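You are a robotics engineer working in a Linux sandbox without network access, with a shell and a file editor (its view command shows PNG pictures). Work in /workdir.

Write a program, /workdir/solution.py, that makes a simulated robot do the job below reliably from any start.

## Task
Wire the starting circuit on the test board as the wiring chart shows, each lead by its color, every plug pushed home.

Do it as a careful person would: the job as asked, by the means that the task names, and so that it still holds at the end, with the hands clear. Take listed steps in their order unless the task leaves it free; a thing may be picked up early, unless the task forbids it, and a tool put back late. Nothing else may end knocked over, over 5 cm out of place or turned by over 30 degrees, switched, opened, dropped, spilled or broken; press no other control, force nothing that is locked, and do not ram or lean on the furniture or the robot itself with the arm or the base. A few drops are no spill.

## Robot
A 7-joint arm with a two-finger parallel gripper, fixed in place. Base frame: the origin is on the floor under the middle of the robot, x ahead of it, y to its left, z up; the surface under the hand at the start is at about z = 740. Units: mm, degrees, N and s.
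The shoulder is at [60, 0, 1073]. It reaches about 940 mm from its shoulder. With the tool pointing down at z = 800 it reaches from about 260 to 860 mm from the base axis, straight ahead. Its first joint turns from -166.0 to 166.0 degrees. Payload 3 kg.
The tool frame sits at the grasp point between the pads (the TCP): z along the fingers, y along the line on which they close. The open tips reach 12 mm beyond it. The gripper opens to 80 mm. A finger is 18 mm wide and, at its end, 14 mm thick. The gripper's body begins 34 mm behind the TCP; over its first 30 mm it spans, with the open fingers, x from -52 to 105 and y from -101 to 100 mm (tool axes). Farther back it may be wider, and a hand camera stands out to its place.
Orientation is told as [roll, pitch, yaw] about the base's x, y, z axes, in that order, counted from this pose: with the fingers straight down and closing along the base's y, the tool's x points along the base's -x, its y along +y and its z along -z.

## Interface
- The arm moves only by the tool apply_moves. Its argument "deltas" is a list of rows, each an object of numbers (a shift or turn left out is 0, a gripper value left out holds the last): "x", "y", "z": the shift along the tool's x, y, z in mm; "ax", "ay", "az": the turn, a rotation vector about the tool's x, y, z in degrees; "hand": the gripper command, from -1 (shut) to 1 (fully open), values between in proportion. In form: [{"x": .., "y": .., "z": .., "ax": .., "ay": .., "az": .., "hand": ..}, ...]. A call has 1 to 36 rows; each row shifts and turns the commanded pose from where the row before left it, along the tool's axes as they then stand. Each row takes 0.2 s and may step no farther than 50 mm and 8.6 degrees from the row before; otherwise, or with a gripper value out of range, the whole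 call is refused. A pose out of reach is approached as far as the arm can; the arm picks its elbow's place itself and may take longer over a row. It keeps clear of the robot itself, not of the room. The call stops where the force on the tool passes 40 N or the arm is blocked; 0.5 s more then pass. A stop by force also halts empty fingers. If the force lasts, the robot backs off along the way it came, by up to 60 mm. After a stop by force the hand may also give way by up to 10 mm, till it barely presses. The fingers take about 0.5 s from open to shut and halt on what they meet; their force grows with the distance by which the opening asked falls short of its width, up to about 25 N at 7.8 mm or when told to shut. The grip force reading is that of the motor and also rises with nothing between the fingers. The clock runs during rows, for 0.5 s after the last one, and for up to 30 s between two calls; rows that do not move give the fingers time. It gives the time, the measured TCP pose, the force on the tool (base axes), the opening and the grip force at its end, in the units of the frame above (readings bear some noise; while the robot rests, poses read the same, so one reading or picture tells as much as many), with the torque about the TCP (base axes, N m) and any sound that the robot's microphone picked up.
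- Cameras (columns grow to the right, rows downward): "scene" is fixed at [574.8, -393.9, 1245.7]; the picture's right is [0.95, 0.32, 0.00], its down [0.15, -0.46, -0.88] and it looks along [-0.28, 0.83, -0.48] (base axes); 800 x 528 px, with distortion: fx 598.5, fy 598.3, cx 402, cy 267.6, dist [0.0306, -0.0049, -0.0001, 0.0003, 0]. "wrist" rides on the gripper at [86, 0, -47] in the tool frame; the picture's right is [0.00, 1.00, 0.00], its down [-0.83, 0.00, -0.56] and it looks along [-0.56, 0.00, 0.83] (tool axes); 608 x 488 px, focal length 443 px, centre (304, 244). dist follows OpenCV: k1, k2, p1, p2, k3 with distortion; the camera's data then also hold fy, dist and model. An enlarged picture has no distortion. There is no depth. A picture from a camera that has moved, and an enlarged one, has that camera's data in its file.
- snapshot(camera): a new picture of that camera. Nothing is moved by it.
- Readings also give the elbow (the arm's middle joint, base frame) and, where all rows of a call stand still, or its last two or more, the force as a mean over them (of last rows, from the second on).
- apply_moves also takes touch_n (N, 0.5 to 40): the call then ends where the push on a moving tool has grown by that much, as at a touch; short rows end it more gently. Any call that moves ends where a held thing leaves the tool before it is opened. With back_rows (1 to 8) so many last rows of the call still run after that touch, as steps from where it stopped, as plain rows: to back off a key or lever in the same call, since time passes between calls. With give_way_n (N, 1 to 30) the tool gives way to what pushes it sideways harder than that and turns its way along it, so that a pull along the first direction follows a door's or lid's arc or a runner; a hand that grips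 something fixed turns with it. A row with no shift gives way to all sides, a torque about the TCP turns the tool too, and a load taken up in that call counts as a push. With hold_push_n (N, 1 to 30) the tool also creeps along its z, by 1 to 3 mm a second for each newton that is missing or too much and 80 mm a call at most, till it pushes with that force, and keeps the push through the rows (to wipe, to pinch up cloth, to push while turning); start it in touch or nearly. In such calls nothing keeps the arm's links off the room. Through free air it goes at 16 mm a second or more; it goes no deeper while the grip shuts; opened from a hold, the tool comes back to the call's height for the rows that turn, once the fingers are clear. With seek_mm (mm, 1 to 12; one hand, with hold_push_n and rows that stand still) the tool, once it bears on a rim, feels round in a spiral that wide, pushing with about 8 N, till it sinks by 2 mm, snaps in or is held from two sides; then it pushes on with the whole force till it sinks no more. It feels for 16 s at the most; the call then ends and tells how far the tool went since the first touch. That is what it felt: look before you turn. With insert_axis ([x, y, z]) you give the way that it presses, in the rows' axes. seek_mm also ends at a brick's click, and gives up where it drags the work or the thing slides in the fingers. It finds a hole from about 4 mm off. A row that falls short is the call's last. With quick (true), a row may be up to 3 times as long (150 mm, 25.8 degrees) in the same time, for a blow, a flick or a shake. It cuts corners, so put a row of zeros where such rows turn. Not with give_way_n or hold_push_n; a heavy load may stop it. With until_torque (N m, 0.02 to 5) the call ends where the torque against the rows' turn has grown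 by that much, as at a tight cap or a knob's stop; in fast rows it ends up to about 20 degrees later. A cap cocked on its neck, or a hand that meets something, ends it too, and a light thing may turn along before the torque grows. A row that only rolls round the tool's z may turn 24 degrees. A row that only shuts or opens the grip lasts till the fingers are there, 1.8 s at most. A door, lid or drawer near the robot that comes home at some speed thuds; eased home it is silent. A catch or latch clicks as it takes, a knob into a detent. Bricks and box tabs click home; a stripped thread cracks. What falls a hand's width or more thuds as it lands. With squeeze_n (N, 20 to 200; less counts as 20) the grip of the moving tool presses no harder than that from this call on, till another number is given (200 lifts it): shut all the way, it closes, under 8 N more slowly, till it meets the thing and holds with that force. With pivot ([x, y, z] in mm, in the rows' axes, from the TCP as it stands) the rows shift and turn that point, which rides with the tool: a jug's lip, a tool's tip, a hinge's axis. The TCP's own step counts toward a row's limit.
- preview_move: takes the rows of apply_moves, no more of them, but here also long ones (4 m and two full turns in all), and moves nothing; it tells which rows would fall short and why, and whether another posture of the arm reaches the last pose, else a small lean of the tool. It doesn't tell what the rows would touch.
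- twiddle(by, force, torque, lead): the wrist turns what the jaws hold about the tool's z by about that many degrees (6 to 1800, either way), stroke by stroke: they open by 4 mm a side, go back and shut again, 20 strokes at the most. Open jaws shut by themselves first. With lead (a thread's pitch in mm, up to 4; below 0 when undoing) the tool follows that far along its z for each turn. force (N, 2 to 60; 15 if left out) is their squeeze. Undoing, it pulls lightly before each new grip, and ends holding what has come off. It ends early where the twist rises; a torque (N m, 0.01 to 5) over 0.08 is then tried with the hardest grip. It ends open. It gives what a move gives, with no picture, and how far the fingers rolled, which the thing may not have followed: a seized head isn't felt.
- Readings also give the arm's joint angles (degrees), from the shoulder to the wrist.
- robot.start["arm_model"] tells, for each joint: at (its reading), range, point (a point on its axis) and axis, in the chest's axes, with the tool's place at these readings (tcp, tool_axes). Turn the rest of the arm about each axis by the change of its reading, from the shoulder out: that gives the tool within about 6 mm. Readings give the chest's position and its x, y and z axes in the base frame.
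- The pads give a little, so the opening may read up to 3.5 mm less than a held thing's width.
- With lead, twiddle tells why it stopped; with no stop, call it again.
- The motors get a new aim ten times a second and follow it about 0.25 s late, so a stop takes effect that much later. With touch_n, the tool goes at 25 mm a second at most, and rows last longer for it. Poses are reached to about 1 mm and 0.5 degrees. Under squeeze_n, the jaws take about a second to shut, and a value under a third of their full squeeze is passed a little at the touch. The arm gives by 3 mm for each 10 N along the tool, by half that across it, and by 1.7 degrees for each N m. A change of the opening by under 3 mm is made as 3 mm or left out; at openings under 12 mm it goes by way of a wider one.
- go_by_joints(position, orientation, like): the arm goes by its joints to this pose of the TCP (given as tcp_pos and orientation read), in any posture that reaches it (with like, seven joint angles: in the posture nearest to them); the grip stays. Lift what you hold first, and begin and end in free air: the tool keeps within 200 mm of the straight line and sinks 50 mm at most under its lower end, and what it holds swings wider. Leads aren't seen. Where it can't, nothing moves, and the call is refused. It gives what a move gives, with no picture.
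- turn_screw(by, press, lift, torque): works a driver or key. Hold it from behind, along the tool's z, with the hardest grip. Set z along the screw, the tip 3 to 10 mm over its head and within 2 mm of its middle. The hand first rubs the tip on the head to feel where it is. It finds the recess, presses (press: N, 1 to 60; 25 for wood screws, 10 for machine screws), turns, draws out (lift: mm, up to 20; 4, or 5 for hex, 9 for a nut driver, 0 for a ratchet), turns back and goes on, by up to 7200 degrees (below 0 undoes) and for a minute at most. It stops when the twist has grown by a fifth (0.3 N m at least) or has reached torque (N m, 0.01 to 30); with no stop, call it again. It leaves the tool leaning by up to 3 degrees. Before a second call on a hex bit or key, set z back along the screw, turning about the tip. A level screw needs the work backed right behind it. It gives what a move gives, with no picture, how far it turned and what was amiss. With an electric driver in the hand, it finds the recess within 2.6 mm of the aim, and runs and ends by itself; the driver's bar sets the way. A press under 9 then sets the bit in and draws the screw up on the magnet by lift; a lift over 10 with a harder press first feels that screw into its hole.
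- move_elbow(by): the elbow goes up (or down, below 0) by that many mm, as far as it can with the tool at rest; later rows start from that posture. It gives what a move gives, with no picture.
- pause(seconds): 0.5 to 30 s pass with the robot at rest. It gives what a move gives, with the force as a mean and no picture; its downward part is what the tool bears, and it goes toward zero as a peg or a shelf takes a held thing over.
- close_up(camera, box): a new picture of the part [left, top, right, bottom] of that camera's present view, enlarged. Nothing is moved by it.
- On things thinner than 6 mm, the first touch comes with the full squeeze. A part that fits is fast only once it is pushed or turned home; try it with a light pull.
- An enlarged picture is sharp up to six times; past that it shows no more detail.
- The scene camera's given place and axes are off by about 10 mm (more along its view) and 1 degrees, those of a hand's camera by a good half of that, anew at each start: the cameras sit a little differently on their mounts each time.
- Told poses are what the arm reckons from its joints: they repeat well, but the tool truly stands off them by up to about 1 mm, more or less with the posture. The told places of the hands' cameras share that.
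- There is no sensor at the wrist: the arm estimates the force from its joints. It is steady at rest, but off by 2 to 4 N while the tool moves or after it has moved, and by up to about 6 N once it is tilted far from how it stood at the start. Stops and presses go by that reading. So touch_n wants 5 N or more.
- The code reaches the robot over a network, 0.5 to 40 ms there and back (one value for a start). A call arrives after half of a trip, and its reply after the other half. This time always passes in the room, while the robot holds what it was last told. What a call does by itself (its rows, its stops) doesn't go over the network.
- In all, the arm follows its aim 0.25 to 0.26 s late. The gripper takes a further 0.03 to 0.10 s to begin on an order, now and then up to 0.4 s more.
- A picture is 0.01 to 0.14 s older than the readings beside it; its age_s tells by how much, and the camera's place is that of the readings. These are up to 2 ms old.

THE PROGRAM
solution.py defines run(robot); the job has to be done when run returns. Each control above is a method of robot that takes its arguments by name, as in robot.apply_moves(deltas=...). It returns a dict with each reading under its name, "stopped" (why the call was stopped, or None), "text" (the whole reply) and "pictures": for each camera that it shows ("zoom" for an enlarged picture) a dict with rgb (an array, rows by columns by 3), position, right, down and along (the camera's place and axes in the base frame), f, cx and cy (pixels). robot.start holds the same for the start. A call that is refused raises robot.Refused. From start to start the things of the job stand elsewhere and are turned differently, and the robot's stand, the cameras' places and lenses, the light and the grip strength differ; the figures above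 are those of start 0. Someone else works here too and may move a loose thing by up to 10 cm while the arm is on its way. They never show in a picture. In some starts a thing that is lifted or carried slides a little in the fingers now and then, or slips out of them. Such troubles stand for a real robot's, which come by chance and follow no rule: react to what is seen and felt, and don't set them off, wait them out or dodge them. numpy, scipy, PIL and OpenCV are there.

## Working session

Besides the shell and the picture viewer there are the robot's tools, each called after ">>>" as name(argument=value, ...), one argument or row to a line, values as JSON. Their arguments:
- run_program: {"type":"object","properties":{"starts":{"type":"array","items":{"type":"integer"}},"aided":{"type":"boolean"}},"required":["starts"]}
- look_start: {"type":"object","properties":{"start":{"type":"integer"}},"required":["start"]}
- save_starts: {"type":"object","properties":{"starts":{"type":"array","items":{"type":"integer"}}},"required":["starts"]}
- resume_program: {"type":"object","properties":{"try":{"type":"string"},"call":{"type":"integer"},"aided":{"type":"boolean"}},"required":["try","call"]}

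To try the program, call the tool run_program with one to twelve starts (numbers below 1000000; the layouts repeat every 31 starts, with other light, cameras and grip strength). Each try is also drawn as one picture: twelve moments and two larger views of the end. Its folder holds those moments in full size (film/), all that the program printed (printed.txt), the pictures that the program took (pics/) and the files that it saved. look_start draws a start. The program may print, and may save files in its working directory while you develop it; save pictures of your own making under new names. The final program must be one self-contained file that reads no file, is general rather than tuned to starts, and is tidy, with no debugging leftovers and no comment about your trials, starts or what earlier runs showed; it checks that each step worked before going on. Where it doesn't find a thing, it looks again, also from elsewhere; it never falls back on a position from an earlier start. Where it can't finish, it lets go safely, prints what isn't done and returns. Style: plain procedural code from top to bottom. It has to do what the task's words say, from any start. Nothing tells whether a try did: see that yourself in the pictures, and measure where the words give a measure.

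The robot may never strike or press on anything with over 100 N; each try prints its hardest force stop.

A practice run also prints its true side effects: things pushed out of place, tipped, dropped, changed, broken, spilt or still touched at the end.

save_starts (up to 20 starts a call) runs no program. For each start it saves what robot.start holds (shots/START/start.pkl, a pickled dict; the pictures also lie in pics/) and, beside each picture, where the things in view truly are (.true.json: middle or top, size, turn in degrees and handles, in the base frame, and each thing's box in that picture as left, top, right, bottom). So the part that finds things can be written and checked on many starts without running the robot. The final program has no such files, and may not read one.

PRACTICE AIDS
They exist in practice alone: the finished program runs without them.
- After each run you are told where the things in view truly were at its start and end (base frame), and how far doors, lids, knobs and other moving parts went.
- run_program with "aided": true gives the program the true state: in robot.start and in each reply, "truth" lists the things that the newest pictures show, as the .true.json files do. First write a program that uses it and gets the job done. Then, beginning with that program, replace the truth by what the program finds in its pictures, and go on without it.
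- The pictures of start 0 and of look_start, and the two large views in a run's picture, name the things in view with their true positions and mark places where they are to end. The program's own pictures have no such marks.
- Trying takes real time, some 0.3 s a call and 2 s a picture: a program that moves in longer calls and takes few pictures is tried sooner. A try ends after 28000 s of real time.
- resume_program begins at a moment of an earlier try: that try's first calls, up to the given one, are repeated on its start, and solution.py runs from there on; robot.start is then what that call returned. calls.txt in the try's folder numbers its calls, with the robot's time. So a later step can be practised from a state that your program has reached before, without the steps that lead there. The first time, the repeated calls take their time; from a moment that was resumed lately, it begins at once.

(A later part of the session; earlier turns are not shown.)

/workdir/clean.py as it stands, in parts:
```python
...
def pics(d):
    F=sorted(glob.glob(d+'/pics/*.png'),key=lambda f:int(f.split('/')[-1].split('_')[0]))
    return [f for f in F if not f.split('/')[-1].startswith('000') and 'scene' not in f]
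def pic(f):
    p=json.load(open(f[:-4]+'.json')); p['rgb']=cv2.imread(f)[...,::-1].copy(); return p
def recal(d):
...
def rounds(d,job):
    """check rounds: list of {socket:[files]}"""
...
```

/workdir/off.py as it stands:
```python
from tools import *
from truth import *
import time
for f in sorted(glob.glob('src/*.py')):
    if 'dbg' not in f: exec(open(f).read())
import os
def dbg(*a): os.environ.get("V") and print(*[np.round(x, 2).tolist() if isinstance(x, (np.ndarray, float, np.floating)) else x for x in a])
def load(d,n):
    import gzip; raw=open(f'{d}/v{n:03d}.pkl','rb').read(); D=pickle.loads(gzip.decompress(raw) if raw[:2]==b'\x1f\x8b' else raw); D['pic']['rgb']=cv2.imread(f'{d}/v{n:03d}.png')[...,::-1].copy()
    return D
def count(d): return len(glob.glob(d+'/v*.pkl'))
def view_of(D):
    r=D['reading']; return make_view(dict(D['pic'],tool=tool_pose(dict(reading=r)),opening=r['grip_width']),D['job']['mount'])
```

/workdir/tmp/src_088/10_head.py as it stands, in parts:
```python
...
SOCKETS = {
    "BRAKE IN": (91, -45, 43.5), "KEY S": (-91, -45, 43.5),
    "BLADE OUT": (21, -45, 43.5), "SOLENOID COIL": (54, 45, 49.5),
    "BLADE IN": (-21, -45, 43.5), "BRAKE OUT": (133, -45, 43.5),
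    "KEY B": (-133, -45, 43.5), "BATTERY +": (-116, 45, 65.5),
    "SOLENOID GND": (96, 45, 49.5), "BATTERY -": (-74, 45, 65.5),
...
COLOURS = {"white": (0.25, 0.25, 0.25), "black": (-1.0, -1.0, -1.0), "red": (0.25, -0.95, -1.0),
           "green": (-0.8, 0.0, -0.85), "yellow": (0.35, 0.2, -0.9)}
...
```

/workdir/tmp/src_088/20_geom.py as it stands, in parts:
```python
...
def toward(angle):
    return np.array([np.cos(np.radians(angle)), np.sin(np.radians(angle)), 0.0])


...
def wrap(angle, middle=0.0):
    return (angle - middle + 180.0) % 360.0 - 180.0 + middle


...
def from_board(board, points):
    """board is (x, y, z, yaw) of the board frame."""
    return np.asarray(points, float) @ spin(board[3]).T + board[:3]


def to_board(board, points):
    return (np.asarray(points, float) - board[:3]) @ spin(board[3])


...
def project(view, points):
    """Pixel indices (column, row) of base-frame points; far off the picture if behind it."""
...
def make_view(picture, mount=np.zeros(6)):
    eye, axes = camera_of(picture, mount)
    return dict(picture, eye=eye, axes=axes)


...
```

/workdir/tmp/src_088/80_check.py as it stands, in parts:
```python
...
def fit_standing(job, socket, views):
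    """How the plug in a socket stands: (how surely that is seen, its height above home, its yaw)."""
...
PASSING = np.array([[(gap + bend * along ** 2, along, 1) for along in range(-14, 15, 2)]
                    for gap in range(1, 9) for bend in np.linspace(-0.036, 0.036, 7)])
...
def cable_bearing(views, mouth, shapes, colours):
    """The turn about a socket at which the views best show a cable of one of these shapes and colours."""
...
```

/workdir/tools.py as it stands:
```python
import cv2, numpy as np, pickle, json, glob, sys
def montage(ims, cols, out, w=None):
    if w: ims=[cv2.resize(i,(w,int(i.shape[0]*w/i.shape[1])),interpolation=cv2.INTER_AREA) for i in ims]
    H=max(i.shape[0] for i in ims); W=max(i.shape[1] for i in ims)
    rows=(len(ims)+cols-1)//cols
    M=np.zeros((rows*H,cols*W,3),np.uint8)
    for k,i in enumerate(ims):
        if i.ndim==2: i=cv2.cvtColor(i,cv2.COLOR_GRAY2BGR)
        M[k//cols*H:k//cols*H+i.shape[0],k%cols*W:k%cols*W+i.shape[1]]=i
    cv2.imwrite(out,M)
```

```bash
cd /workdir && cat clean.py story.py calls.py mkres.py; cat tmp/pl.sh; ls runs/089_start164 runs/089_start164/pics | head -40; cat runs/089_start164/printed.txt
```

```text
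# clean.py: job and check views rebuilt from a clean run's pictures
from off import *
def pics(d):
    F=sorted(glob.glob(d+'/pics/*.png'),key=lambda f:int(f.split('/')[-1].split('_')[0]))
    return [f for f in F if not f.split('/')[-1].startswith('000') and 'scene' not in f]
def pic(f):
    p=json.load(open(f[:-4]+'.json')); p['rgb']=cv2.imread(f)[...,::-1].copy(); return p
def recal(d):
    F=pics(d); job=dict(mount=np.zeros(6),sightings=[])
    job['board']=search_board(make_view(pic(F[0])))[1]; views=[]
    for f in F[1:8]:
        views.append(make_view(pic(f),job['mount']))
        job['sightings']+=max([sight_rings(job,views[-1],30,n) for n in (0,-12,12,-24,24,-36,36)],key=len)
        fit_board(job,BENCH_Z,3)
    job["sightings"]=[s for v in views for s in sight_rings(job,v,2)]
    job['err']=fit_board(job,BENCH_Z,10); del job['sightings']
    return job
def rounds(d,job):
    """check rounds: list of {socket:[files]}"""
    F=pics(d); out=[]; cur=None; nw=0
    for i,f in enumerate(F):
        if 'wrist' in f:
            isview=len(F)>i+4 and all('zoom' in g for g in F[i+1:i+4])
            if not isview: cur=None
            elif cur is None or nw>=5: cur={}; out.append(cur); nw=1
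            else: nw+=1
        elif cur is not None:
            p=json.load(open(f[:-4]+'.json')); v=make_view(p,job['mount'])
            name=min(SOCKETS,key=lambda n:np.linalg.norm(project(v,from_board(job['board'],SOCKETS[n])+18*UP)-[304,244]))
            cur.setdefault(name,[]).append(f)
    return out
if __name__=='__main__':
    d=sys.argv[1]; job=recal(d); print(job); pickle.dump(job,open('tmp/job131.pkl','wb'))
    for R in rounds(d,job):
        for name,fs in R.items():
            print(name,len(fs),np.round(fit_standing(job,name,[make_view(pic(f),job['mount']) for f in fs]),2))
# story.py RUNDIR FROM TO COLS W : montage of a clean run's pictures between two call numbers
from tools import *
d,a,b,cols,w=sys.argv[1],*map(int,sys.argv[2:6])
C=[(int(l.split()[0]),l.split()[1]) for l in open(d+'/calls.txt') if l.split()[-1] in('snapshot','close_up')]
F=[f for f in sorted(glob.glob(d+'/pics/*.png'),key=lambda f:int(f.split('/')[-1].split('_')[0])) if not f.split('/')[-1].startswith('000')]
print(len(C),len(F))
ims=[]
for (n,t),f in zip(C,F):
    if a<=n<=b:
        im=cv2.imread(f); im=cv2.resize(im,(w,int(w*0.8)),interpolation=cv2.INTER_AREA)
        cv2.putText(im,'%d %s %s'%(n,t,f.split('/')[-1]),(3,14),0,0.5,(255,255,0),2); ims.append(im)
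print(len(ims)); montage(ims,cols,'tmp/m1.png')
import sys
L=[l.split() for l in open(sys.argv[1]+'/calls.txt')]
out=[];prev=0
for n,t,_,k in L:
    t=float(t); s={'apply_moves':'%.1f'%(t-prev),'pause':'p','snapshot':'[S%s t%d]\n'%(n,t),'close_up':'Z','move_elbow':'E','go_by_joints':'J'}[k]; prev=t
    if int(n)>=int(sys.argv[2]): out.append(s)
print(' '.join(out))
# mkres.py RUNDIR PIC 'code' : solution.py that restores the job as at that picture and runs code
from off import *
d,n,code=sys.argv[1],int(sys.argv[2]),sys.argv[3]
j=load(d,n)['job']
import base64,zlib
s=''.join(open(f).read() for f in sorted(glob.glob('src/*.py')))
j['limits']=np.array(j['limits'])
first=load(d,1); r=first['reading']; p,a=tool_pose(dict(reading=r)); j['eye'],j['gaze']=a.T@(first['pic']['position']-p),a.T@first['pic']['along']
def plain(x):
    if isinstance(x,np.ndarray): return ('nd',x.tolist(),str(x.dtype))
    if isinstance(x,dict): return {k:plain(v) for k,v in x.items()}
    if isinstance(x,list): return [plain(v) for v in x]
    return float(x) if isinstance(x,np.floating) else x
blob=base64.b64encode(zlib.compress(pickle.dumps(plain(j),2))).decode()
s+=f'''
def run(robot):
    import base64,zlib
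    def back(x):
        if isinstance(x,tuple) and x and x[0]=='nd': return np.array(x[1],x[2])
        if isinstance(x,dict): return {{k:back(v) for k,v in x.items()}}
        if isinstance(x,list): return [back(v) for v in x]
        return x
    job=dict(robot=robot,reading=robot.start,heard="",popped=False,failed=[],balked=[],missed=[],tried=[],lane=None)
    job.update(back(pickle.loads(zlib.decompress(base64.b64decode("{blob}")))))
    robot.start.setdefault("pictures",{{}}).update(robot.snapshot(camera="scene")["pictures"])
'''+''.join('    '+l+'\n' for l in code.split('\n'))
open('solution.py','w').write(s)
d=$(ls -d runs/*_start$1 | tail -1); grep -E "check |from above|pressed|pop|rake|cable side|stopped|hooked" $d/log.txt | sed -E "s/'([A-Z])[A-Z]+ /'\1/g; s/'//g" | cut -c1-210
runs/089_start164:
calls.txt
film
film.png
pics
printed.txt
solution.py

runs/089_start164/pics:
000_scene.json
000_scene.png
000_wrist.json
000_wrist.png
001_scene.json
001_scene.png
007_wrist.json
007_wrist.png
011_wrist.json
011_wrist.png
017_wrist.json
017_wrist.png
028_wrist.json
028_wrist.png
034_wrist.json
034_wrist.png
040_wrist.json
040_wrist.png
047_wrist.json
047_wrist.png
053_wrist.json
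053_wrist.png
059_wrist.json
059_wrist.png
066_wrist.json
066_wrist.png
072_wrist.json
072_wrist.png
078_wrist.json
078_wrist.png
084_wrist.json
Not done. Empty sockets: none
Plugs that may not be home: BLADE IN
```

```bash
cd /workdir; python calls.py runs/089_start164 500 | cut -c1-260 | head -90
```

```text
2.9 E p 5.5 1.5 1.4 0.9 1.3 1.9 E 4.5 0.7 p [S513 t850]
 3.1 4.9 1.5 p [S518 t861]
 0.9 p [S521 t863]
 1.3 1.1 1.1 0.7 0.7 0.9 4.5 3.5 E 3.5 4.1 p 7.5 p Z 1.5 p Z 1.2 0.8 1.5 0.9 0.9 0.9 0.8 0.7 0.7 1.5 0.9 0.7 0.8 0.8 0.7 1.5 0.9 0.9 0.9 0.8 0.7 0.7 1.5 0.9 0.8 0.7 1.5 0.9 0.7 0.7 0.7 1.1 1.5 0.9 0.7 0.7 0.8 0.7 1.5 0.9 0.7 0.8 0.9 0.7 1.5 0.9 0.9 0.7 1.5 0.9
 3.0 3.9 1.5 p [S619 t1000]
 0.9 p [S622 t1002]
 1.2 1.1 1.1 1.0 4.3 3.3 E 3.3 3.6 p 7.3 p Z 1.3 p Z 1.2 1.3 1.0 0.7 0.7 0.7 0.7 1.3 1.2 1.1 0.9 0.9 1.1 1.3 1.5 1.0 1.7 1.1 1.3 2.8 1.3 2.2 E 6.1 0.7 p [S665 t1070]
 2.4 3.3 1.6 p [S670 t1078]
 0.9 p [S673 t1080]
 1.2 1.1 1.2 0.7 0.7 0.9 1.5 1.0 1.5 0.9 1.3 2.1 3.7 0.7 p [S689 t1100]
 1.3 3.5 1.6 p [S694 t1107]
 0.9 p [S697 t1109]
 1.2 1.1 1.1 0.8 0.7 0.9 18.8 3.4 E 2.0 p Z 1.2 p Z 1.3 0.7 0.7 1.3 1.0 0.7 0.7 1.3 1.1 1.2 0.9 0.9 1.1 0.9 1.7 1.2 0.7 8.9 0.7 E 7.8 1.2 0.7 p [S737 t1182]
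 Z Z Z Z Z Z Z Z Z Z 0.7 E 2.2 0.7 p [S753 t1188]
 Z Z Z Z Z Z Z Z Z Z 0.7 2.1 0.8 p [S768 t1193]
 Z Z Z Z Z Z Z Z Z Z 0.7 E 2.8 0.8 p [S784 t1199]
 Z Z Z Z Z Z Z Z Z Z 0.8 E 2.7 0.7 p [S800 t1205]
 Z Z Z Z Z Z Z Z Z Z 17.0 7.7 2.1 0.9 3.6 0.7 0.9 1.7 1.1 0.9 8.9 0.7 E 1.9 0.7 p [S827 t1256]
 Z Z Z Z Z Z Z Z Z Z 0.7 E 2.3 0.7 p [S843 t1262]
 Z Z Z Z Z Z Z Z Z Z 0.8 E 2.1 0.8 p [S859 t1268]
 Z Z Z Z Z Z Z Z Z Z 0.7 E 1.3 J 1.3 0.7 0.7 p [S878 t1278]
 Z Z Z Z Z Z Z Z Z Z 0.8 2.7 0.7 p [S893 t1284]
 Z Z Z Z Z Z Z Z Z Z 16.6 7.7 2.1 1.0 3.7 0.7 0.7 0.9 4.2 1.9 p [S915 t1324]
 1.3 1.7 3.1 1.7 1.4 0.7 1.8 3.9 1.7 1.3 0.7 0.8 0.7 1.3 1.1 1.1 0.7 0.9 1.2 1.3 1.5 1.1 1.1 1.4 2.5 1.1 1.7 1.1 0.9 8.8 0.8 1.9 0.7 p [S950 t1378]
 Z Z Z Z Z Z Z Z Z Z 0.7 2.3 0.7 p [S965 t1384]
 Z Z Z Z Z Z Z Z Z Z 0.8 E 2.1 0.7 p [S981 t1390]
 Z Z Z Z Z Z Z Z Z Z 0.8 E 1.3 J 1.3 0.7 0.7 p [S1000 t1399]
 Z Z Z Z Z Z Z Z Z Z 0.8 2.7 0.7 p [S1015 t1404]
 Z Z Z Z Z Z Z Z Z Z 15.9 7.7 1.9 1.0 3.7 0.7 0.9 4.1 1.9 p [S1036 t1443]
 1.1 0.8 0.7 1.7 3.9 1.7 1.7 1.7 3.1 1.8 1.1 0.7 0.7 0.7 1.4 0.9 0.9 0.9 0.7 0.9 1.2 1.3 1.5 1.1 1.1 1.3 2.5 1.2 1.7 1.1 0.9 8.8 0.8 2.4 0.7 p [S1073 t1499]
 Z Z Z Z Z Z Z Z Z Z 0.8 2.1 0.9 p [S1088 t1504]
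 Z Z Z Z Z Z Z Z Z Z 0.7 E 2.1 0.7 p [S1104 t1510]
 Z Z Z Z Z Z Z Z Z Z 0.8 E 1.3 J 1.4 0.7 0.7 p [S1123 t1520]
 Z Z Z Z Z Z Z Z Z Z 0.7 2.8 0.8 p [S1138 t1525]
 Z Z Z Z Z Z Z Z Z Z 15.0 7.7 2.0 1.7 3.5 0.7 1.0 4.1 1.9 p [S1159 t1564]
 1.2 1.7 3.9 1.7 1.6 1.7 3.9 1.7 1.4 0.7 0.7 0.7 1.3 0.9 0.8 0.7 1.3 0.9 0.7 0.7 0.8 0.7 1.3 0.9 0.7 0.8 0.7 0.7 1.3 1.1 0.9 1.0 0.9 1.1 1.3 1.5 1.1 0.9 1.4 2.5 0.9 1.7 1.1 0.9 8.8 0.8 1.7 0.7 p [S1209 t1632]
 Z Z Z Z Z Z Z Z Z Z 0.7 2.2 0.7 p [S1224 t1636]
 Z Z Z Z Z Z Z Z Z Z 0.7 E 2.1 0.7 p [S1240 t1642]
 Z Z Z Z Z Z Z Z Z Z 0.7 E 1.3 J 1.5 0.7 0.7 p [S1259 t1652]
 Z Z Z Z Z Z Z Z Z Z 0.7 3.5 0.7 p [S1274 t1658]
 Z Z Z Z Z Z Z Z Z Z 15.3 7.7 1.9 0.9 3.7 0.7 0.8 0.9 4.1 1.9 p [S1296 t1697]
 1.3 0.7 0.7 1.7 3.2 1.8 1.5 0.7 1.7 3.2 1.7 1.1 0.7 0.9 0.7 1.3 1.1 1.1 0.8 0.9 1.1 1.3 1.5 1.1 1.2 1.3 2.5 1.1 1.7 1.1 1.0 9.5 0.8 1.9 0.7 p [S1333 t1753]
 Z Z Z Z Z Z Z Z Z Z 0.7 2.1 0.8 p [S1348 t1758]
 Z Z Z Z Z Z Z Z Z Z 0.7 E 2.1 0.8 p [S1364 t1764]
 Z Z Z Z Z Z Z Z Z Z 0.7 E 1.3 J 1.3 0.7 0.7 p [S1383 t1773]
 Z Z Z Z Z Z Z Z Z Z 0.8 2.7 0.7 p [S1398 t1779]
 Z Z Z Z Z Z Z Z Z Z 17.1 7.7 1.9 0.9 3.7 0.7 0.8 1.1 4.1 1.9 p [S1420 t1820]
 1.3 0.8 1.7 3.1 1.7 1.5 1.7 3.1 1.7 1.1 0.8 0.7 0.7 1.3 1.1 1.2 0.7 0.9 1.1 1.3 1.5 1.1 1.2 1.3 2.5 1.1 1.7 1.1 1.0 8.8 0.7 1.9 0.7 p [S1455 t1873]
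 Z Z Z Z Z Z Z Z Z Z 0.8 2.1 0.7 p [S1470 t1878]
 Z Z Z Z Z Z Z Z Z Z 0.7 E 2.2 0.8 p [S1486 t1884]
 Z Z Z Z Z Z Z Z Z Z 0.7 E 1.3 J 1.3 0.7 0.7 p [S1505 t1893]
 Z Z Z Z Z Z Z Z Z Z 0.8 2.7 0.7 p [S1520 t1899]
 Z Z Z Z Z Z Z Z Z Z 15.6
```

```bash
cd /workdir && cat > t_rounds.py <<'E'
from clean import *
from tools import montage
d,name=sys.argv[1],sys.argv[2]
job=recal(d); pickle.dump(job,open('tmp/job_%s.pkl'%d.split('start')[1],'wb'))
ims=[]
for R in rounds(d,job):
    fs=R.get(name,[])
    if not fs: continue
    print([f.split('/')[-1] for f in fs], np.round(fit_standing(job,name,[make_view(pic(f),job['mount']) for f in fs]),2))
    row=[cv2.resize(cv2.imread(f),(300,240),interpolation=cv2.INTER_AREA) for f in fs]
    for im,f in zip(row,fs): cv2.putText(im,f.split('/')[-1],(3,14),0,0.5,(255,255,0),2)
    row+=[np.zeros((240,300,3),np.uint8)]*(5-len(row)); ims+=row[:5]
montage(ims,5,'tmp/m1.png')
E
python t_rounds.py runs/089_start164 "BLADE IN"
```

```text
['801_zoom.png', '817_zoom.png', '832_zoom.png', '848_zoom.png', '865_zoom.png'] [ 0.82  2.88 -3.  ]
['892_zoom.png', '908_zoom.png', '925_zoom.png', '944_zoom.png', '959_zoom.png'] [ 0.81  2.65 -0.75]
['1017_zoom.png', '1032_zoom.png', '1048_zoom.png', '1067_zoom.png', '1082_zoom.png'] [0.81 2.52 4.5 ]
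['1142_zoom.png', '1157_zoom.png', '1173_zoom.png', '1192_zoom.png', '1207_zoom.png'] [0.82 2.63 5.25]
['1279_zoom.png', '1294_zoom.png', '1310_zoom.png', '1329_zoom.png', '1344_zoom.png'] [0.82 2.46 3.38]
['1404_zoom.png', '1419_zoom.png', '1436_zoom.png', '1455_zoom.png', '1470_zoom.png'] [0.81 3.19 2.62]
['1528_zoom.png', '1543_zoom.png', '1559_zoom.png', '1578_zoom.png', '1593_zoom.png'] [0.82 2.9  3.  ]
```

View /workdir/tmp/m1.png

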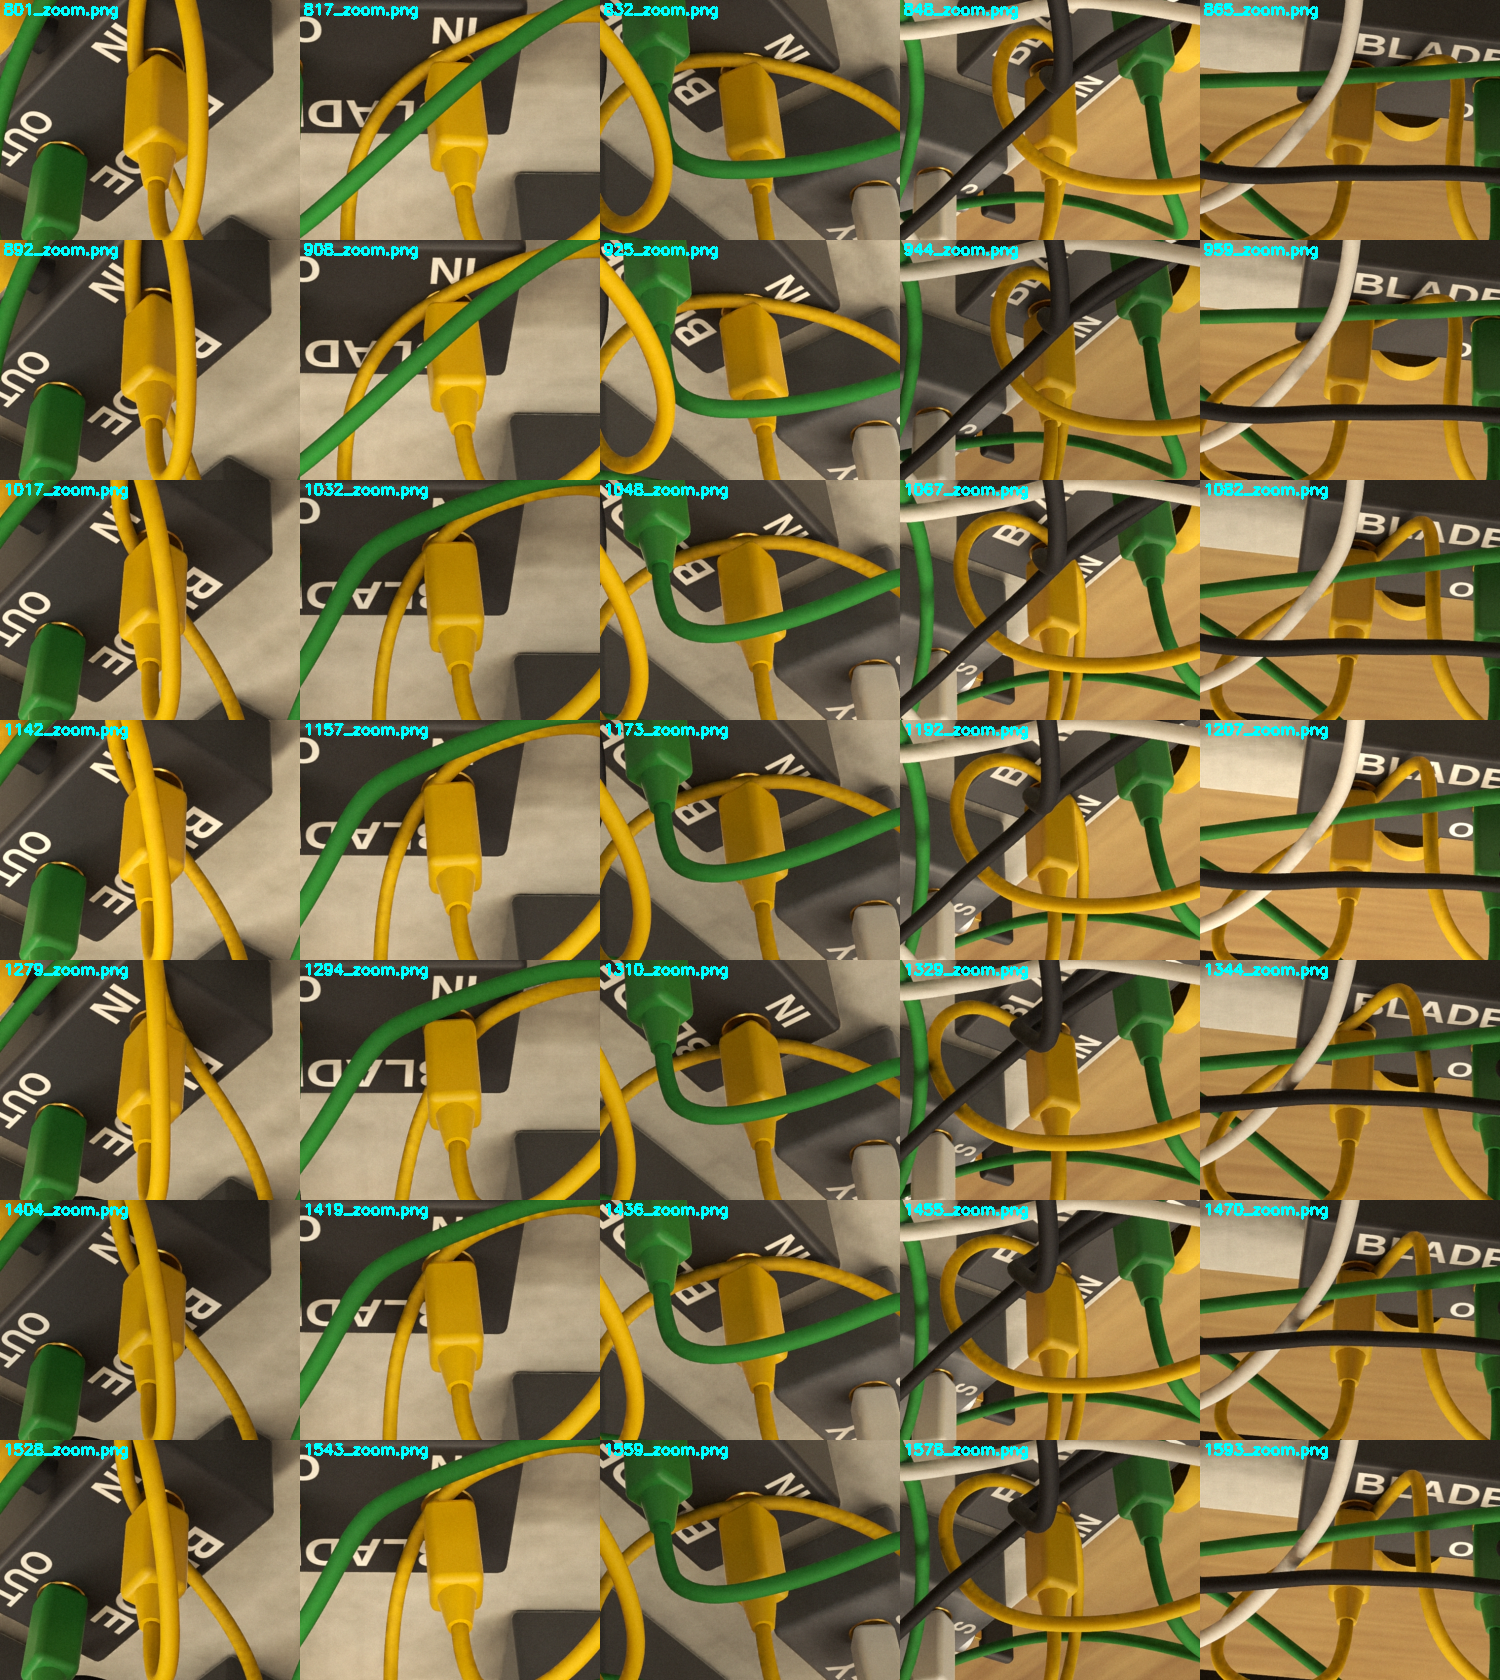

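```bash
cd /workdir && python t_rounds.py runs/089_start165 "BLADE OUT"; python calls.py runs/089_start165 0 | cut -c1-260 | grep -v "^ Z Z Z Z Z Z.*\[S[0-9]* t[0-9]*\]$" | tail -50
```

```text
['694_zoom.png', '710_zoom.png', '725_zoom.png', '742_zoom.png', '761_zoom.png'] [ 0.73  2.76 57.38]
['799_zoom.png', '818_zoom.png', '833_zoom.png', '849_zoom.png', '868_zoom.png'] [ 0.74  2.96 57.  ]
['925_zoom.png', '944_zoom.png', '959_zoom.png', '975_zoom.png', '994_zoom.png'] [ 0.72  1.65 56.62]
['1058_zoom.png', '1077_zoom.png', '1092_zoom.png', '1108_zoom.png', '1127_zoom.png'] [ 0.78  2.75 57.75]
['1175_zoom.png', '1191_zoom.png', '1206_zoom.png', '1222_zoom.png', '1241_zoom.png'] [ 0.72  1.8  56.62]
['1294_zoom.png', '1313_zoom.png', '1329_zoom.png', '1345_zoom.png', '1364_zoom.png'] [ 0.75  3.45 57.  ]
['1418_zoom.png', '1434_zoom.png', '1449_zoom.png', '1465_zoom.png', '1484_zoom.png'] [ 0.77  2.48 59.25]
 1.1 2.5 0.7 p [S62 t87]
 1.1 2.6 0.7 p [S67 t92]
 2.1 1.4 1.5 p [S72 t99]
 0.9 p [S75 t100]
 1.3 1.1 1.1 0.7 0.8 0.9 4.3 3.4 E 2.9 E p 7.5 p Z 1.4 p Z 1.2 1.3 1.2 0.9 0.9 1.0 1.1 0.7 1.7 1.2 1.3 10.3 0.8 7.5 0.7 p [S110 t165]
 1.2 3.9 1.5 p [S115 t172]
 1.0 p [S118 t174]
 1.2 1.1 1.1 1.0 18.7 3.5 1.9 p Z 1.2 p Z 1.2 0.7 0.8 1.3 1.1 1.0 0.9 0.9 1.1 0.8 1.7 1.1 1.2 10.3 0.7 7.7 0.8 p [S149 t240]
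 2.2 1.7 1.5 p [S154 t247]
 1.0 p [S157 t249]
 1.2 1.2 1.1 0.7 0.7 1.2 4.3 3.4 E 3.3 E 2.3 E p 7.3 p Z 1.3 p Z 1.3 0.7 0.7 1.4 1.1 0.9 0.8 0.9 1.1 1.4 1.5 1.1 1.1 1.4 2.5 0.7 1.8 1.1 0.9 10.1 0.8 E 4.9 0.8 p [S203 t325]
 1.9 E 3.3 1.5 p [S209 t334]
 1.0 p [S212 t336]
 1.2 1.1 1.2 0.7 0.9 1.6 0.9 1.3 0.9 1.4 2.1 E 3.6 0.7 p [S228 t356]
 1.3 3.4 1.5 p [S233 t363]
 1.0 p [S236 t365]
 1.2 1.1 1.2 0.7 0.7 0.9 20.1 2.9 2.2 p Z 1.5 p Z 1.2 0.8 0.7 1.3 1.3 1.1 0.9 1.0 1.1 1.3 0.9 1.8 1.1 1.8 10.3 0.7 6.7 0.8 p [S270 t435]
 2.3 1.4 1.6 p [S275 t441]
 1.0 p [S278 t443]
 1.3 1.1 1.1 0.8 0.7 0.9 4.3 3.4 E 3.3 E 1.5 E p 6.3 p Z 1.2 1.1 4.7 3.5 E 3.5 E p 5.6 1.5 1.3 0.9 1.4 2.1 4.8 0.7 p [S313 t511]
 2.9 5.1 1.5 p [S318 t522]
 0.9 p [S321 t524]
 1.3 1.1 1.1 1.0 4.3 3.4 E 2.7 E p 6.3 p Z 1.2 p Z 1.2 0.8 0.7 1.3 1.2 1.1 0.7 0.8 1.7 1.1 1.0 10.0 0.7 2.4 0.7 p [S354 t578]
 2.1 E 4.0 1.5 p [S360 t588]
 1.0 p [S363 t590]
 1.3 1.1 1.1 0.8 0.7 0.9 1.6 0.9 1.3 1.0 1.3 2.3 E 3.9 0.7 p [S380 t611]
 1.3 E 3.9 1.5 p [S386 t619]
 0.9 p [S389 t621]
 1.2 1.1 1.1 0.8 0.9 18.7 2.3 E 2.0 p Z 1.3 p Z 1.3 0.7 1.3 1.0 0.7 0.7 0.8 0.7 1.3 1.1 1.0 1.1 0.9 1.2 0.7 1.7 1.2 1.3 10.3 0.7 E 6.4 0.7 p [S428 t693]
 3.0 E 1.7 1.5 p [S434 t701]
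 0.9 p [S437 t703]
 1.2 1.2 0.9 0.7 0.8 0.9 4.3 3.4 E 4.1 E p 7.5 p Z 1.2 p Z 1.2 1.3 1.2 0.9 0.9 1.0 0.7 1.7 1.1 1.2 10.4 0.7 7.0 0.7 p [S471 t767]
 1.5 E 3.5 1.6 p [S477 t775]
 1.0 p [S480 t777]
 1.2 1.2 1.1 0.7 0.9 19.3 7.3 E 2.0 p Z 1.2 p Z 1.4 1.3 0.9 0.7 0.8 1.3 0.9 1.0 0.9 0.9 1.2 1.3 1.5 1.2 1.1 1.3 2.5 0.8 1.7 1.1 1.0 9.1 0.7 E 5.2 0.7 p [S522 t857]
 1.4 E 0.7 J 1.3 1.2 1.6 p [S531 t867]
 1.0 p [S534 t869]
 1.2 1.1 1.2 0.7 0.9 5.3 3.7 p 5.6 1.7 1.3 1.0 1.3 2.1 3.6 0.7 p [S552 t904]
 3.0 3.5 1.6 p [S557 t913]
 0.9 p [S560 t915]
 1.2 1.2 1.1 0.7 0.8 0.9 4.3 3.4 E 3.5 E 2.2 E p 7.6 p Z 1.4 p Z 1.4 0.8 0.7 1.3 1.2 1.1 0.9 0.7 1.8 1.1 0.9 10.1 0.9 E 4.9 0.8 p [S598 t981]
 1.5 E 3.1 1.5 p [S604 t989]
 0.9 p [S607 t991]
 1.2 1.1 1.1 0.7 1.0 19.1 2.4 2.1 p Z 1.4 p Z 1.2 0.8 0.7 1.3 1.1 1.2 0.9 0.9 0.8 1.7 1.1 1.4 9.4 0.8 6.3 0.7 p [S638 t1054]
 1.2 1.7 3.9 1.8 1.5 0.8 0.7 1.7 3.9 1.8 1.3 0.7 0.9 0.7 1.3 1.2 0.9 0.9 1.0 1.1 1.3 1.5 1.2 1.1 1.7 1.2 1.7 8.8 0.8 7.7 1.0 0.7 p [S865 t1273]
 1.0 1.7 3.9 1.8 1.5 0.7 1.8 3.9 1.7 1.4 0.7 0.7 0.7 1.4 1.1 1.1 1.0 0.9 0.9 1.8 1.1 1.3 8.8 0.7 E 7.7 0.9 0.8 p [S996 t1418]
 1.2 1.7 3.9 1.8 1.5 1.8 3.9 1.7 1.4 0.7 1.3 1.2 1.1 0.7 0.9 1.2 1.3 0.9 1.8 1.1 1.8 8.8 0.7 7.9 0.9 0.7 p [S1112 t1531]
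 1.0 0.7 1.8 3.9 1.7 1.6 0.7 0.7 1.8 3.9 1.7 1.4 0.7 0.7 0.7 1.4 1.1 1.1 1.0 0.9 1.1 1.3 1.0 1.7 1.1 1.4 8.9 0.7 7.8 1.0 0.7 p [S1230 t1643]
 1.2 0.7 1.7 3.9 1.8 1.7 1.7 3.1 1.8 1.1 0.7 1.4 1.1 0.9 0.9 1.0 1.1 1.3 1.6 1.1 1.1 1.4 2.5 1.1 1.8 1.1 0.9 8.7 0.8 1.5 0.7 p [S1352 t1764]
 Z Z Z Z Z Z Z Z Z Z 17.3
```

View /workdir/tmp/m1.png

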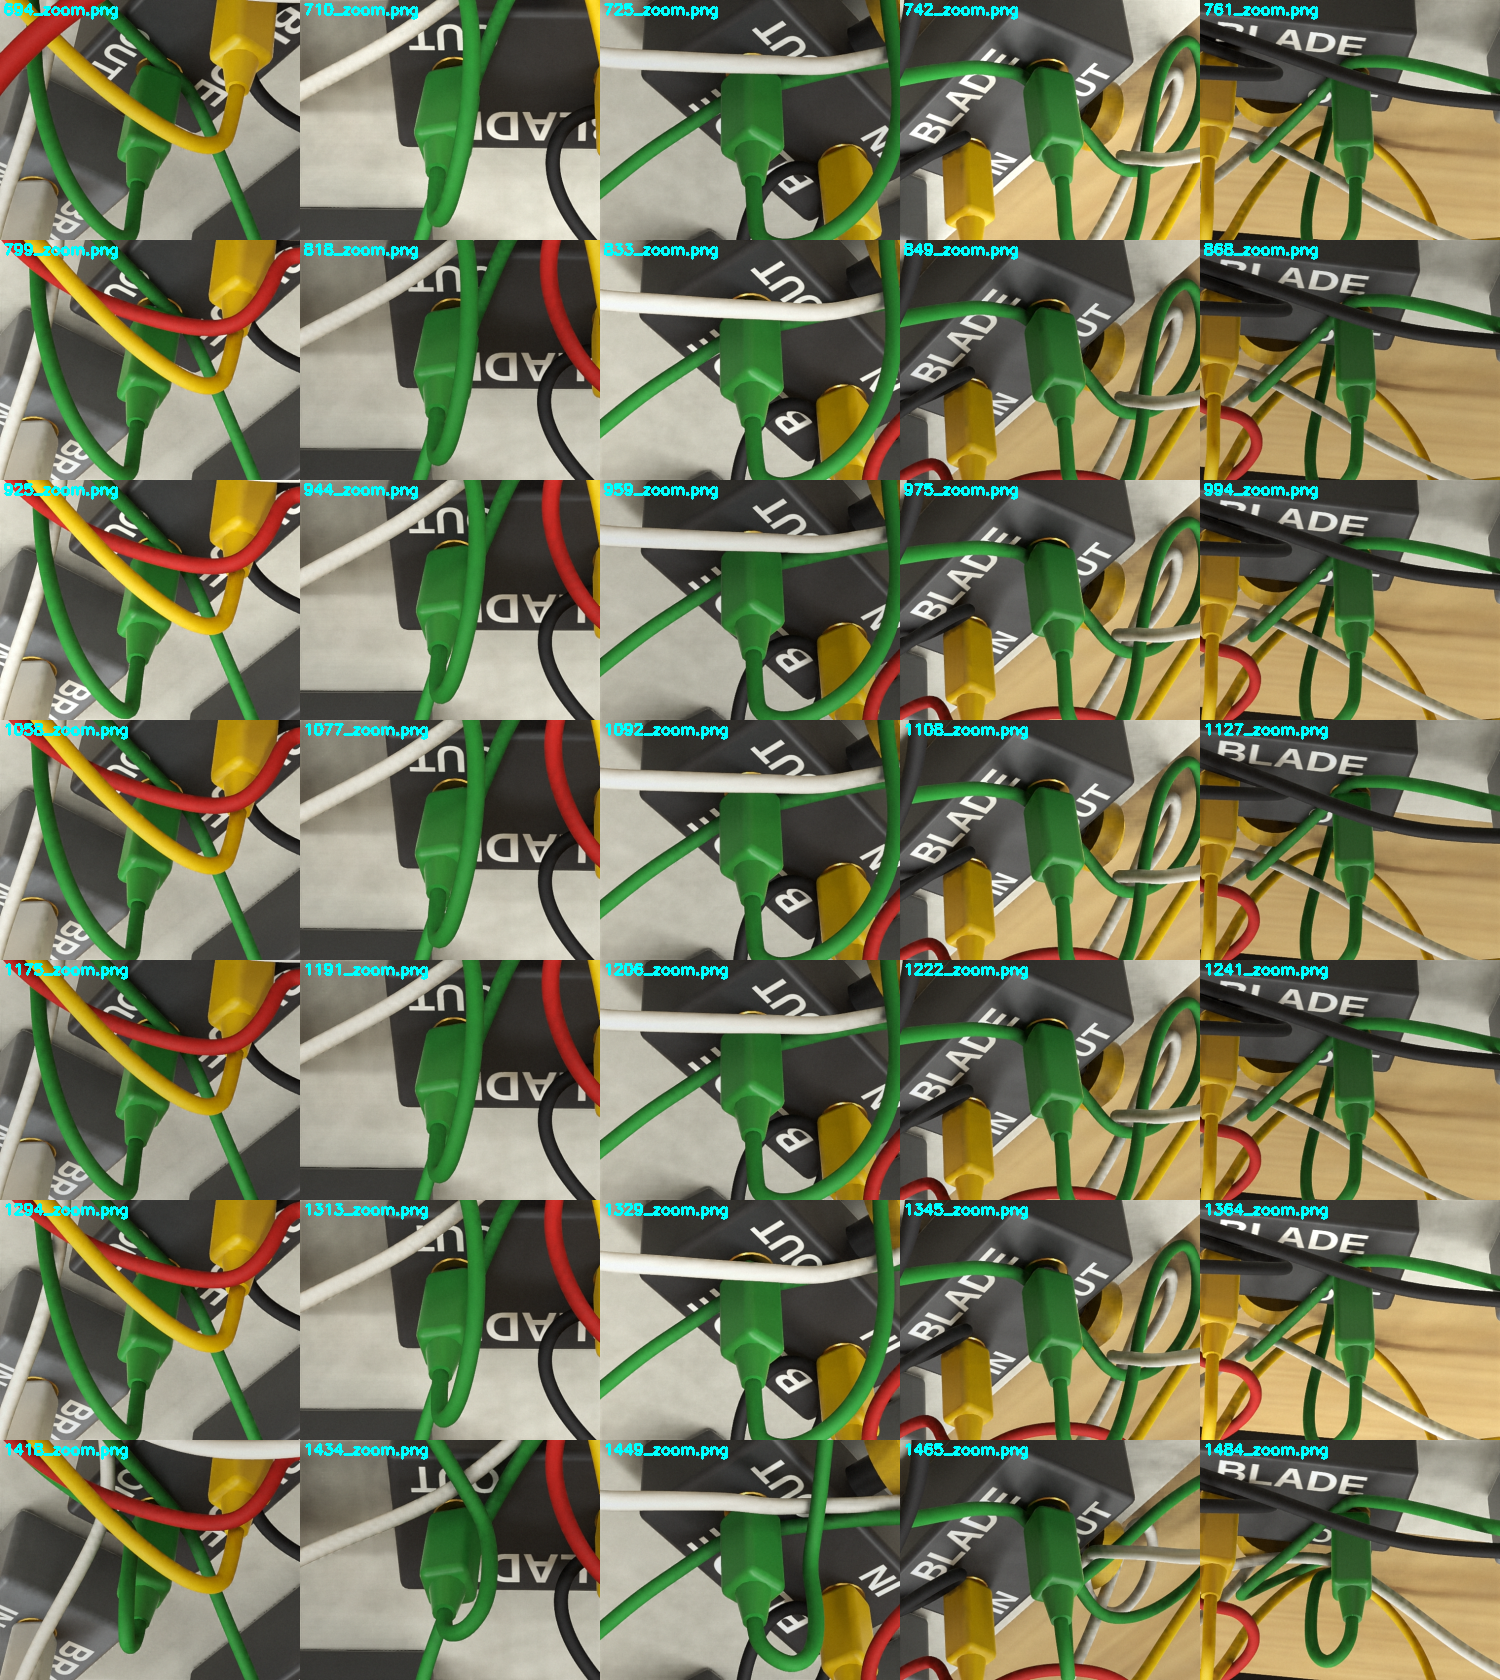

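```bash
cd /workdir && cat > t_lift.py <<'E'
from clean import *
from tools import montage
ims=[]
for d,name in (('runs/089_start164','BLADE IN'),('runs/089_start165','BLADE OUT')):
    job=pickle.load(open('tmp/job_%s.pkl'%d.split('start')[1],'rb'))
    F=pics(d); mouth=from_board(job['board'],SOCKETS[name]); row=[]
    first=[f for R in rounds(d,job) for f in R.get(name,[])][0]
    for i,f in enumerate(F):
        if i>F.index(first) and 'wrist' in f and 'zoom' not in F[min(i+1,len(F)-1)]:
            v=make_view(pic(f),job['mount'])
            b=cable_bearing([v],mouth,PASSING,COLOURS)
            print(f,wrap(b-job['board'][3]),to_board(job['board'],v['eye']).round())
            im=cv2.imread(f)
            p=project(v,[mouth,mouth+25*toward(b)]).astype(int); cv2.line(im,tuple(map(int,p[0])),tuple(map(int,p[1])),(255,0,255),1)
            row.append(cv2.resize(im[100:488,104:504],(400,388)))
    ims+=row[:5]+[np.zeros((388,400,3),np.uint8)]*(5-len(row[:5]))
montage(ims,5,'tmp/m1.png')
E
python t_lift.py; ls runs/089_start164/film
```

```text
runs/089_start164/pics/975_wrist.png -10.094184777457599 [-101.  -48.  146.]
runs/089_start164/pics/1098_wrist.png -0.09418477745759901 [-100.  -54.  147.]
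runs/089_start164/pics/1222_wrist.png -0.09418477745759901 [-101.  -54.  146.]
runs/089_start164/pics/1361_wrist.png -10.094184777457599 [-101.  -52.  146.]
runs/089_start164/pics/1486_wrist.png -10.094184777457599 [-100.  -52.  147.]
runs/089_start165/pics/886_wrist.png 4.914778021342386 [ 10.  40. 160.]
runs/089_start165/pics/1023_wrist.png -35.085221978657614 [ 10.  39. 158.]
runs/089_start165/pics/1142_wrist.png 4.914778021342386 [  8.  40. 160.]
runs/089_start165/pics/1257_wrist.png -45.085221978657614 [ 10.  40. 158.]
runs/089_start165/pics/1380_wrist.png -155.08522197865761 [-64. -57. 160.]
00_0s.png
01_44s.png
02_90s.png
03_156s.png
04_268s.png
05_432s.png
06_666s.png
07_836s.png
08_1031s.png
09_1269s.png
10_1580s.png
11_1915s.png
```

View /workdir/tmp/m1.png

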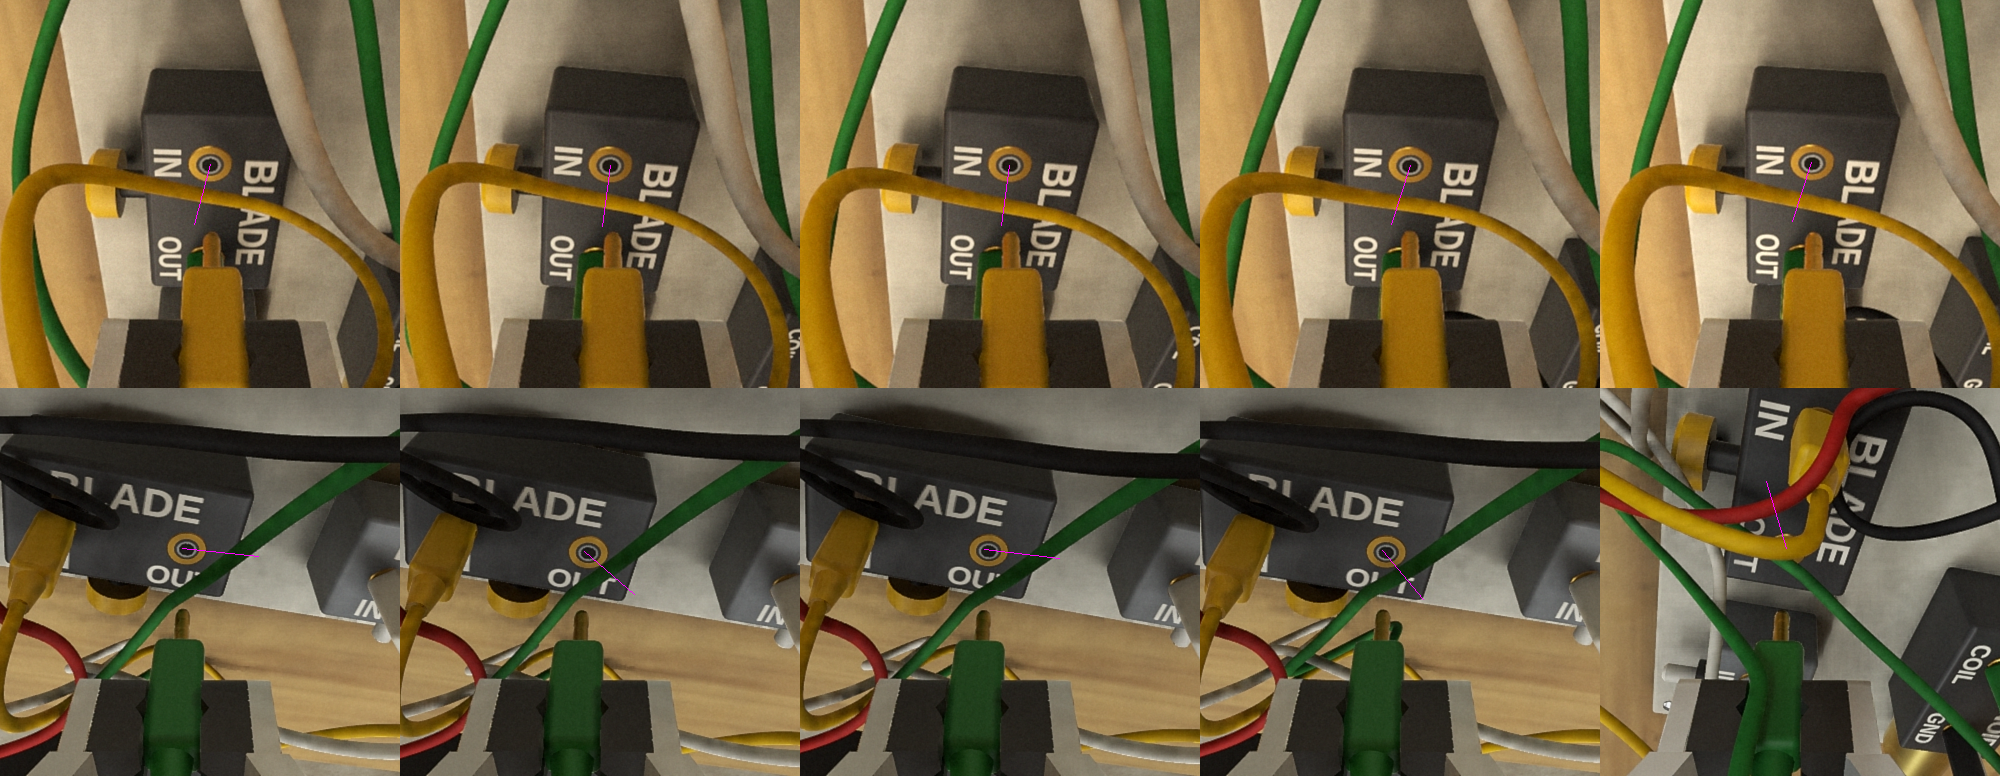

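```bash
cd /workdir && python - <<'E'
from clean import *
from tools import montage
ims=[]
for d in ('runs/089_start164','runs/089_start165'):
    F=pics(d); W=[f for i,f in enumerate(F[:-4]) if 'wrist' in f and all('zoom' in g for g in F[i+1:i+4])]
    for f in W[5:10:2]: ims.append(cv2.imread(f))
montage(ims,3,'tmp/m1.png')
E
```

```text
(no output)
```

View /workdir/tmp/m1.png

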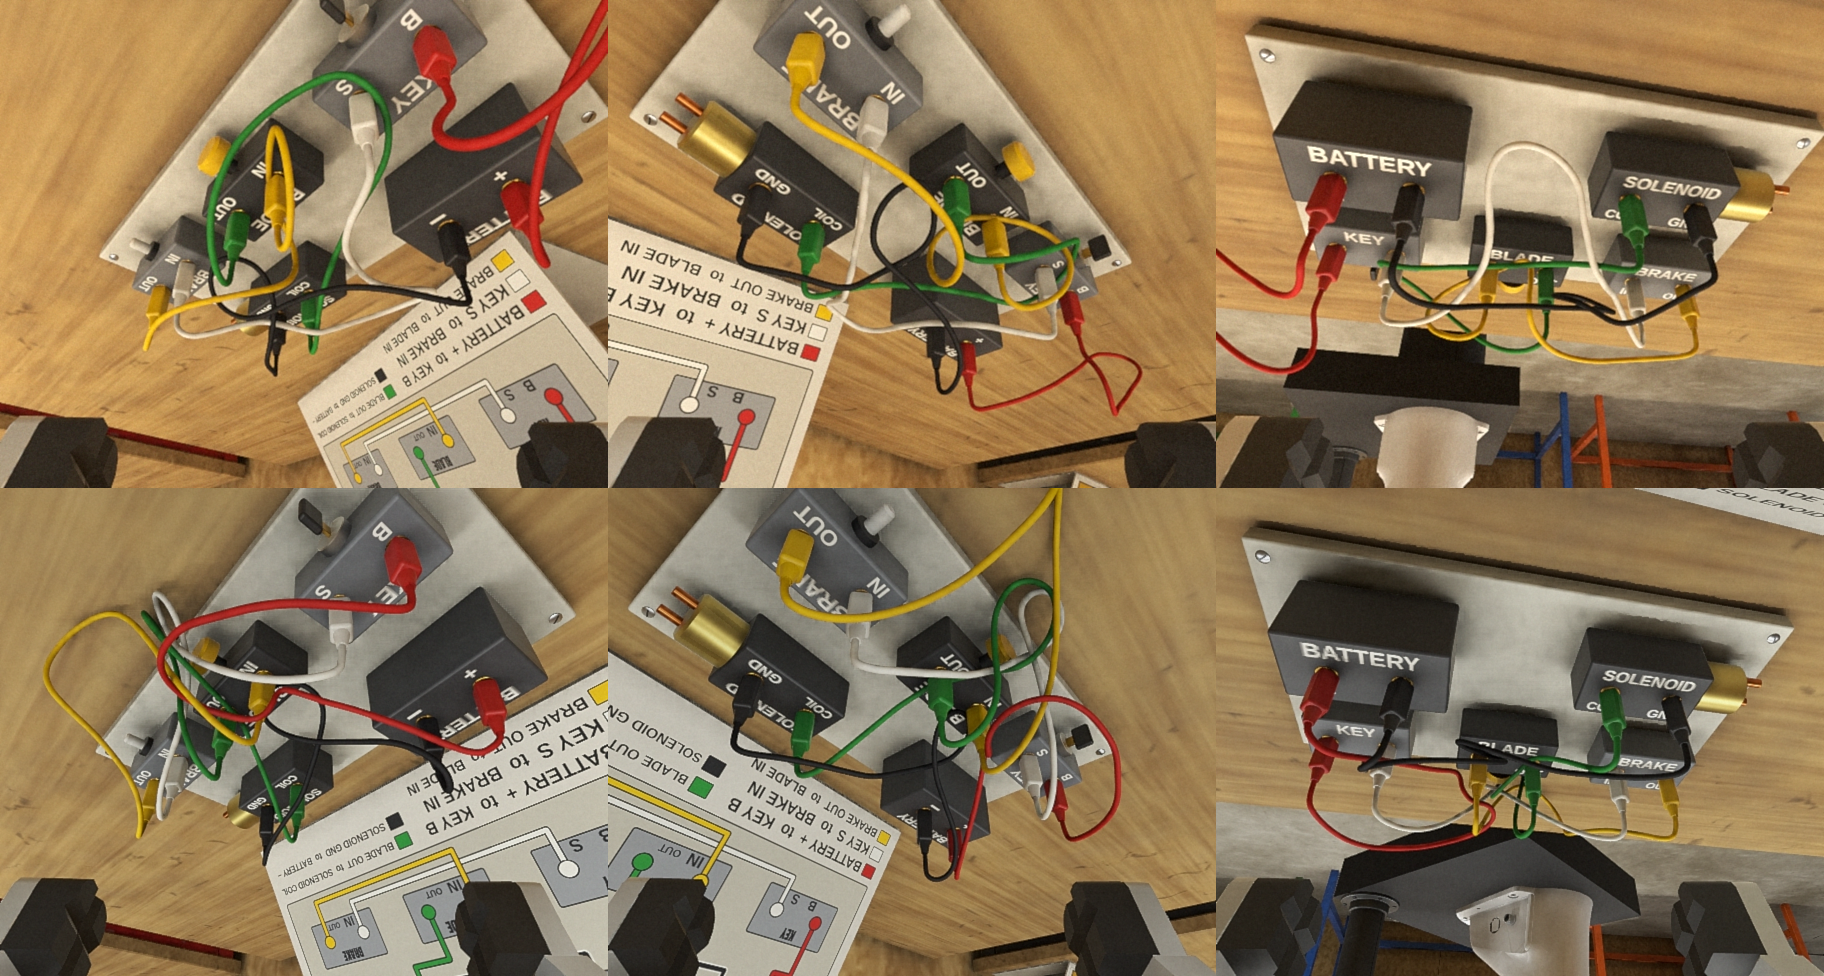

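>>> save_starts(
  starts=[164,165],
)

```text
shots/164: start.pkl, pics/000_scene.true.json, pics/000_wrist.true.json
shots/165: start.pkl, pics/000_scene.true.json, pics/000_wrist.true.json
```

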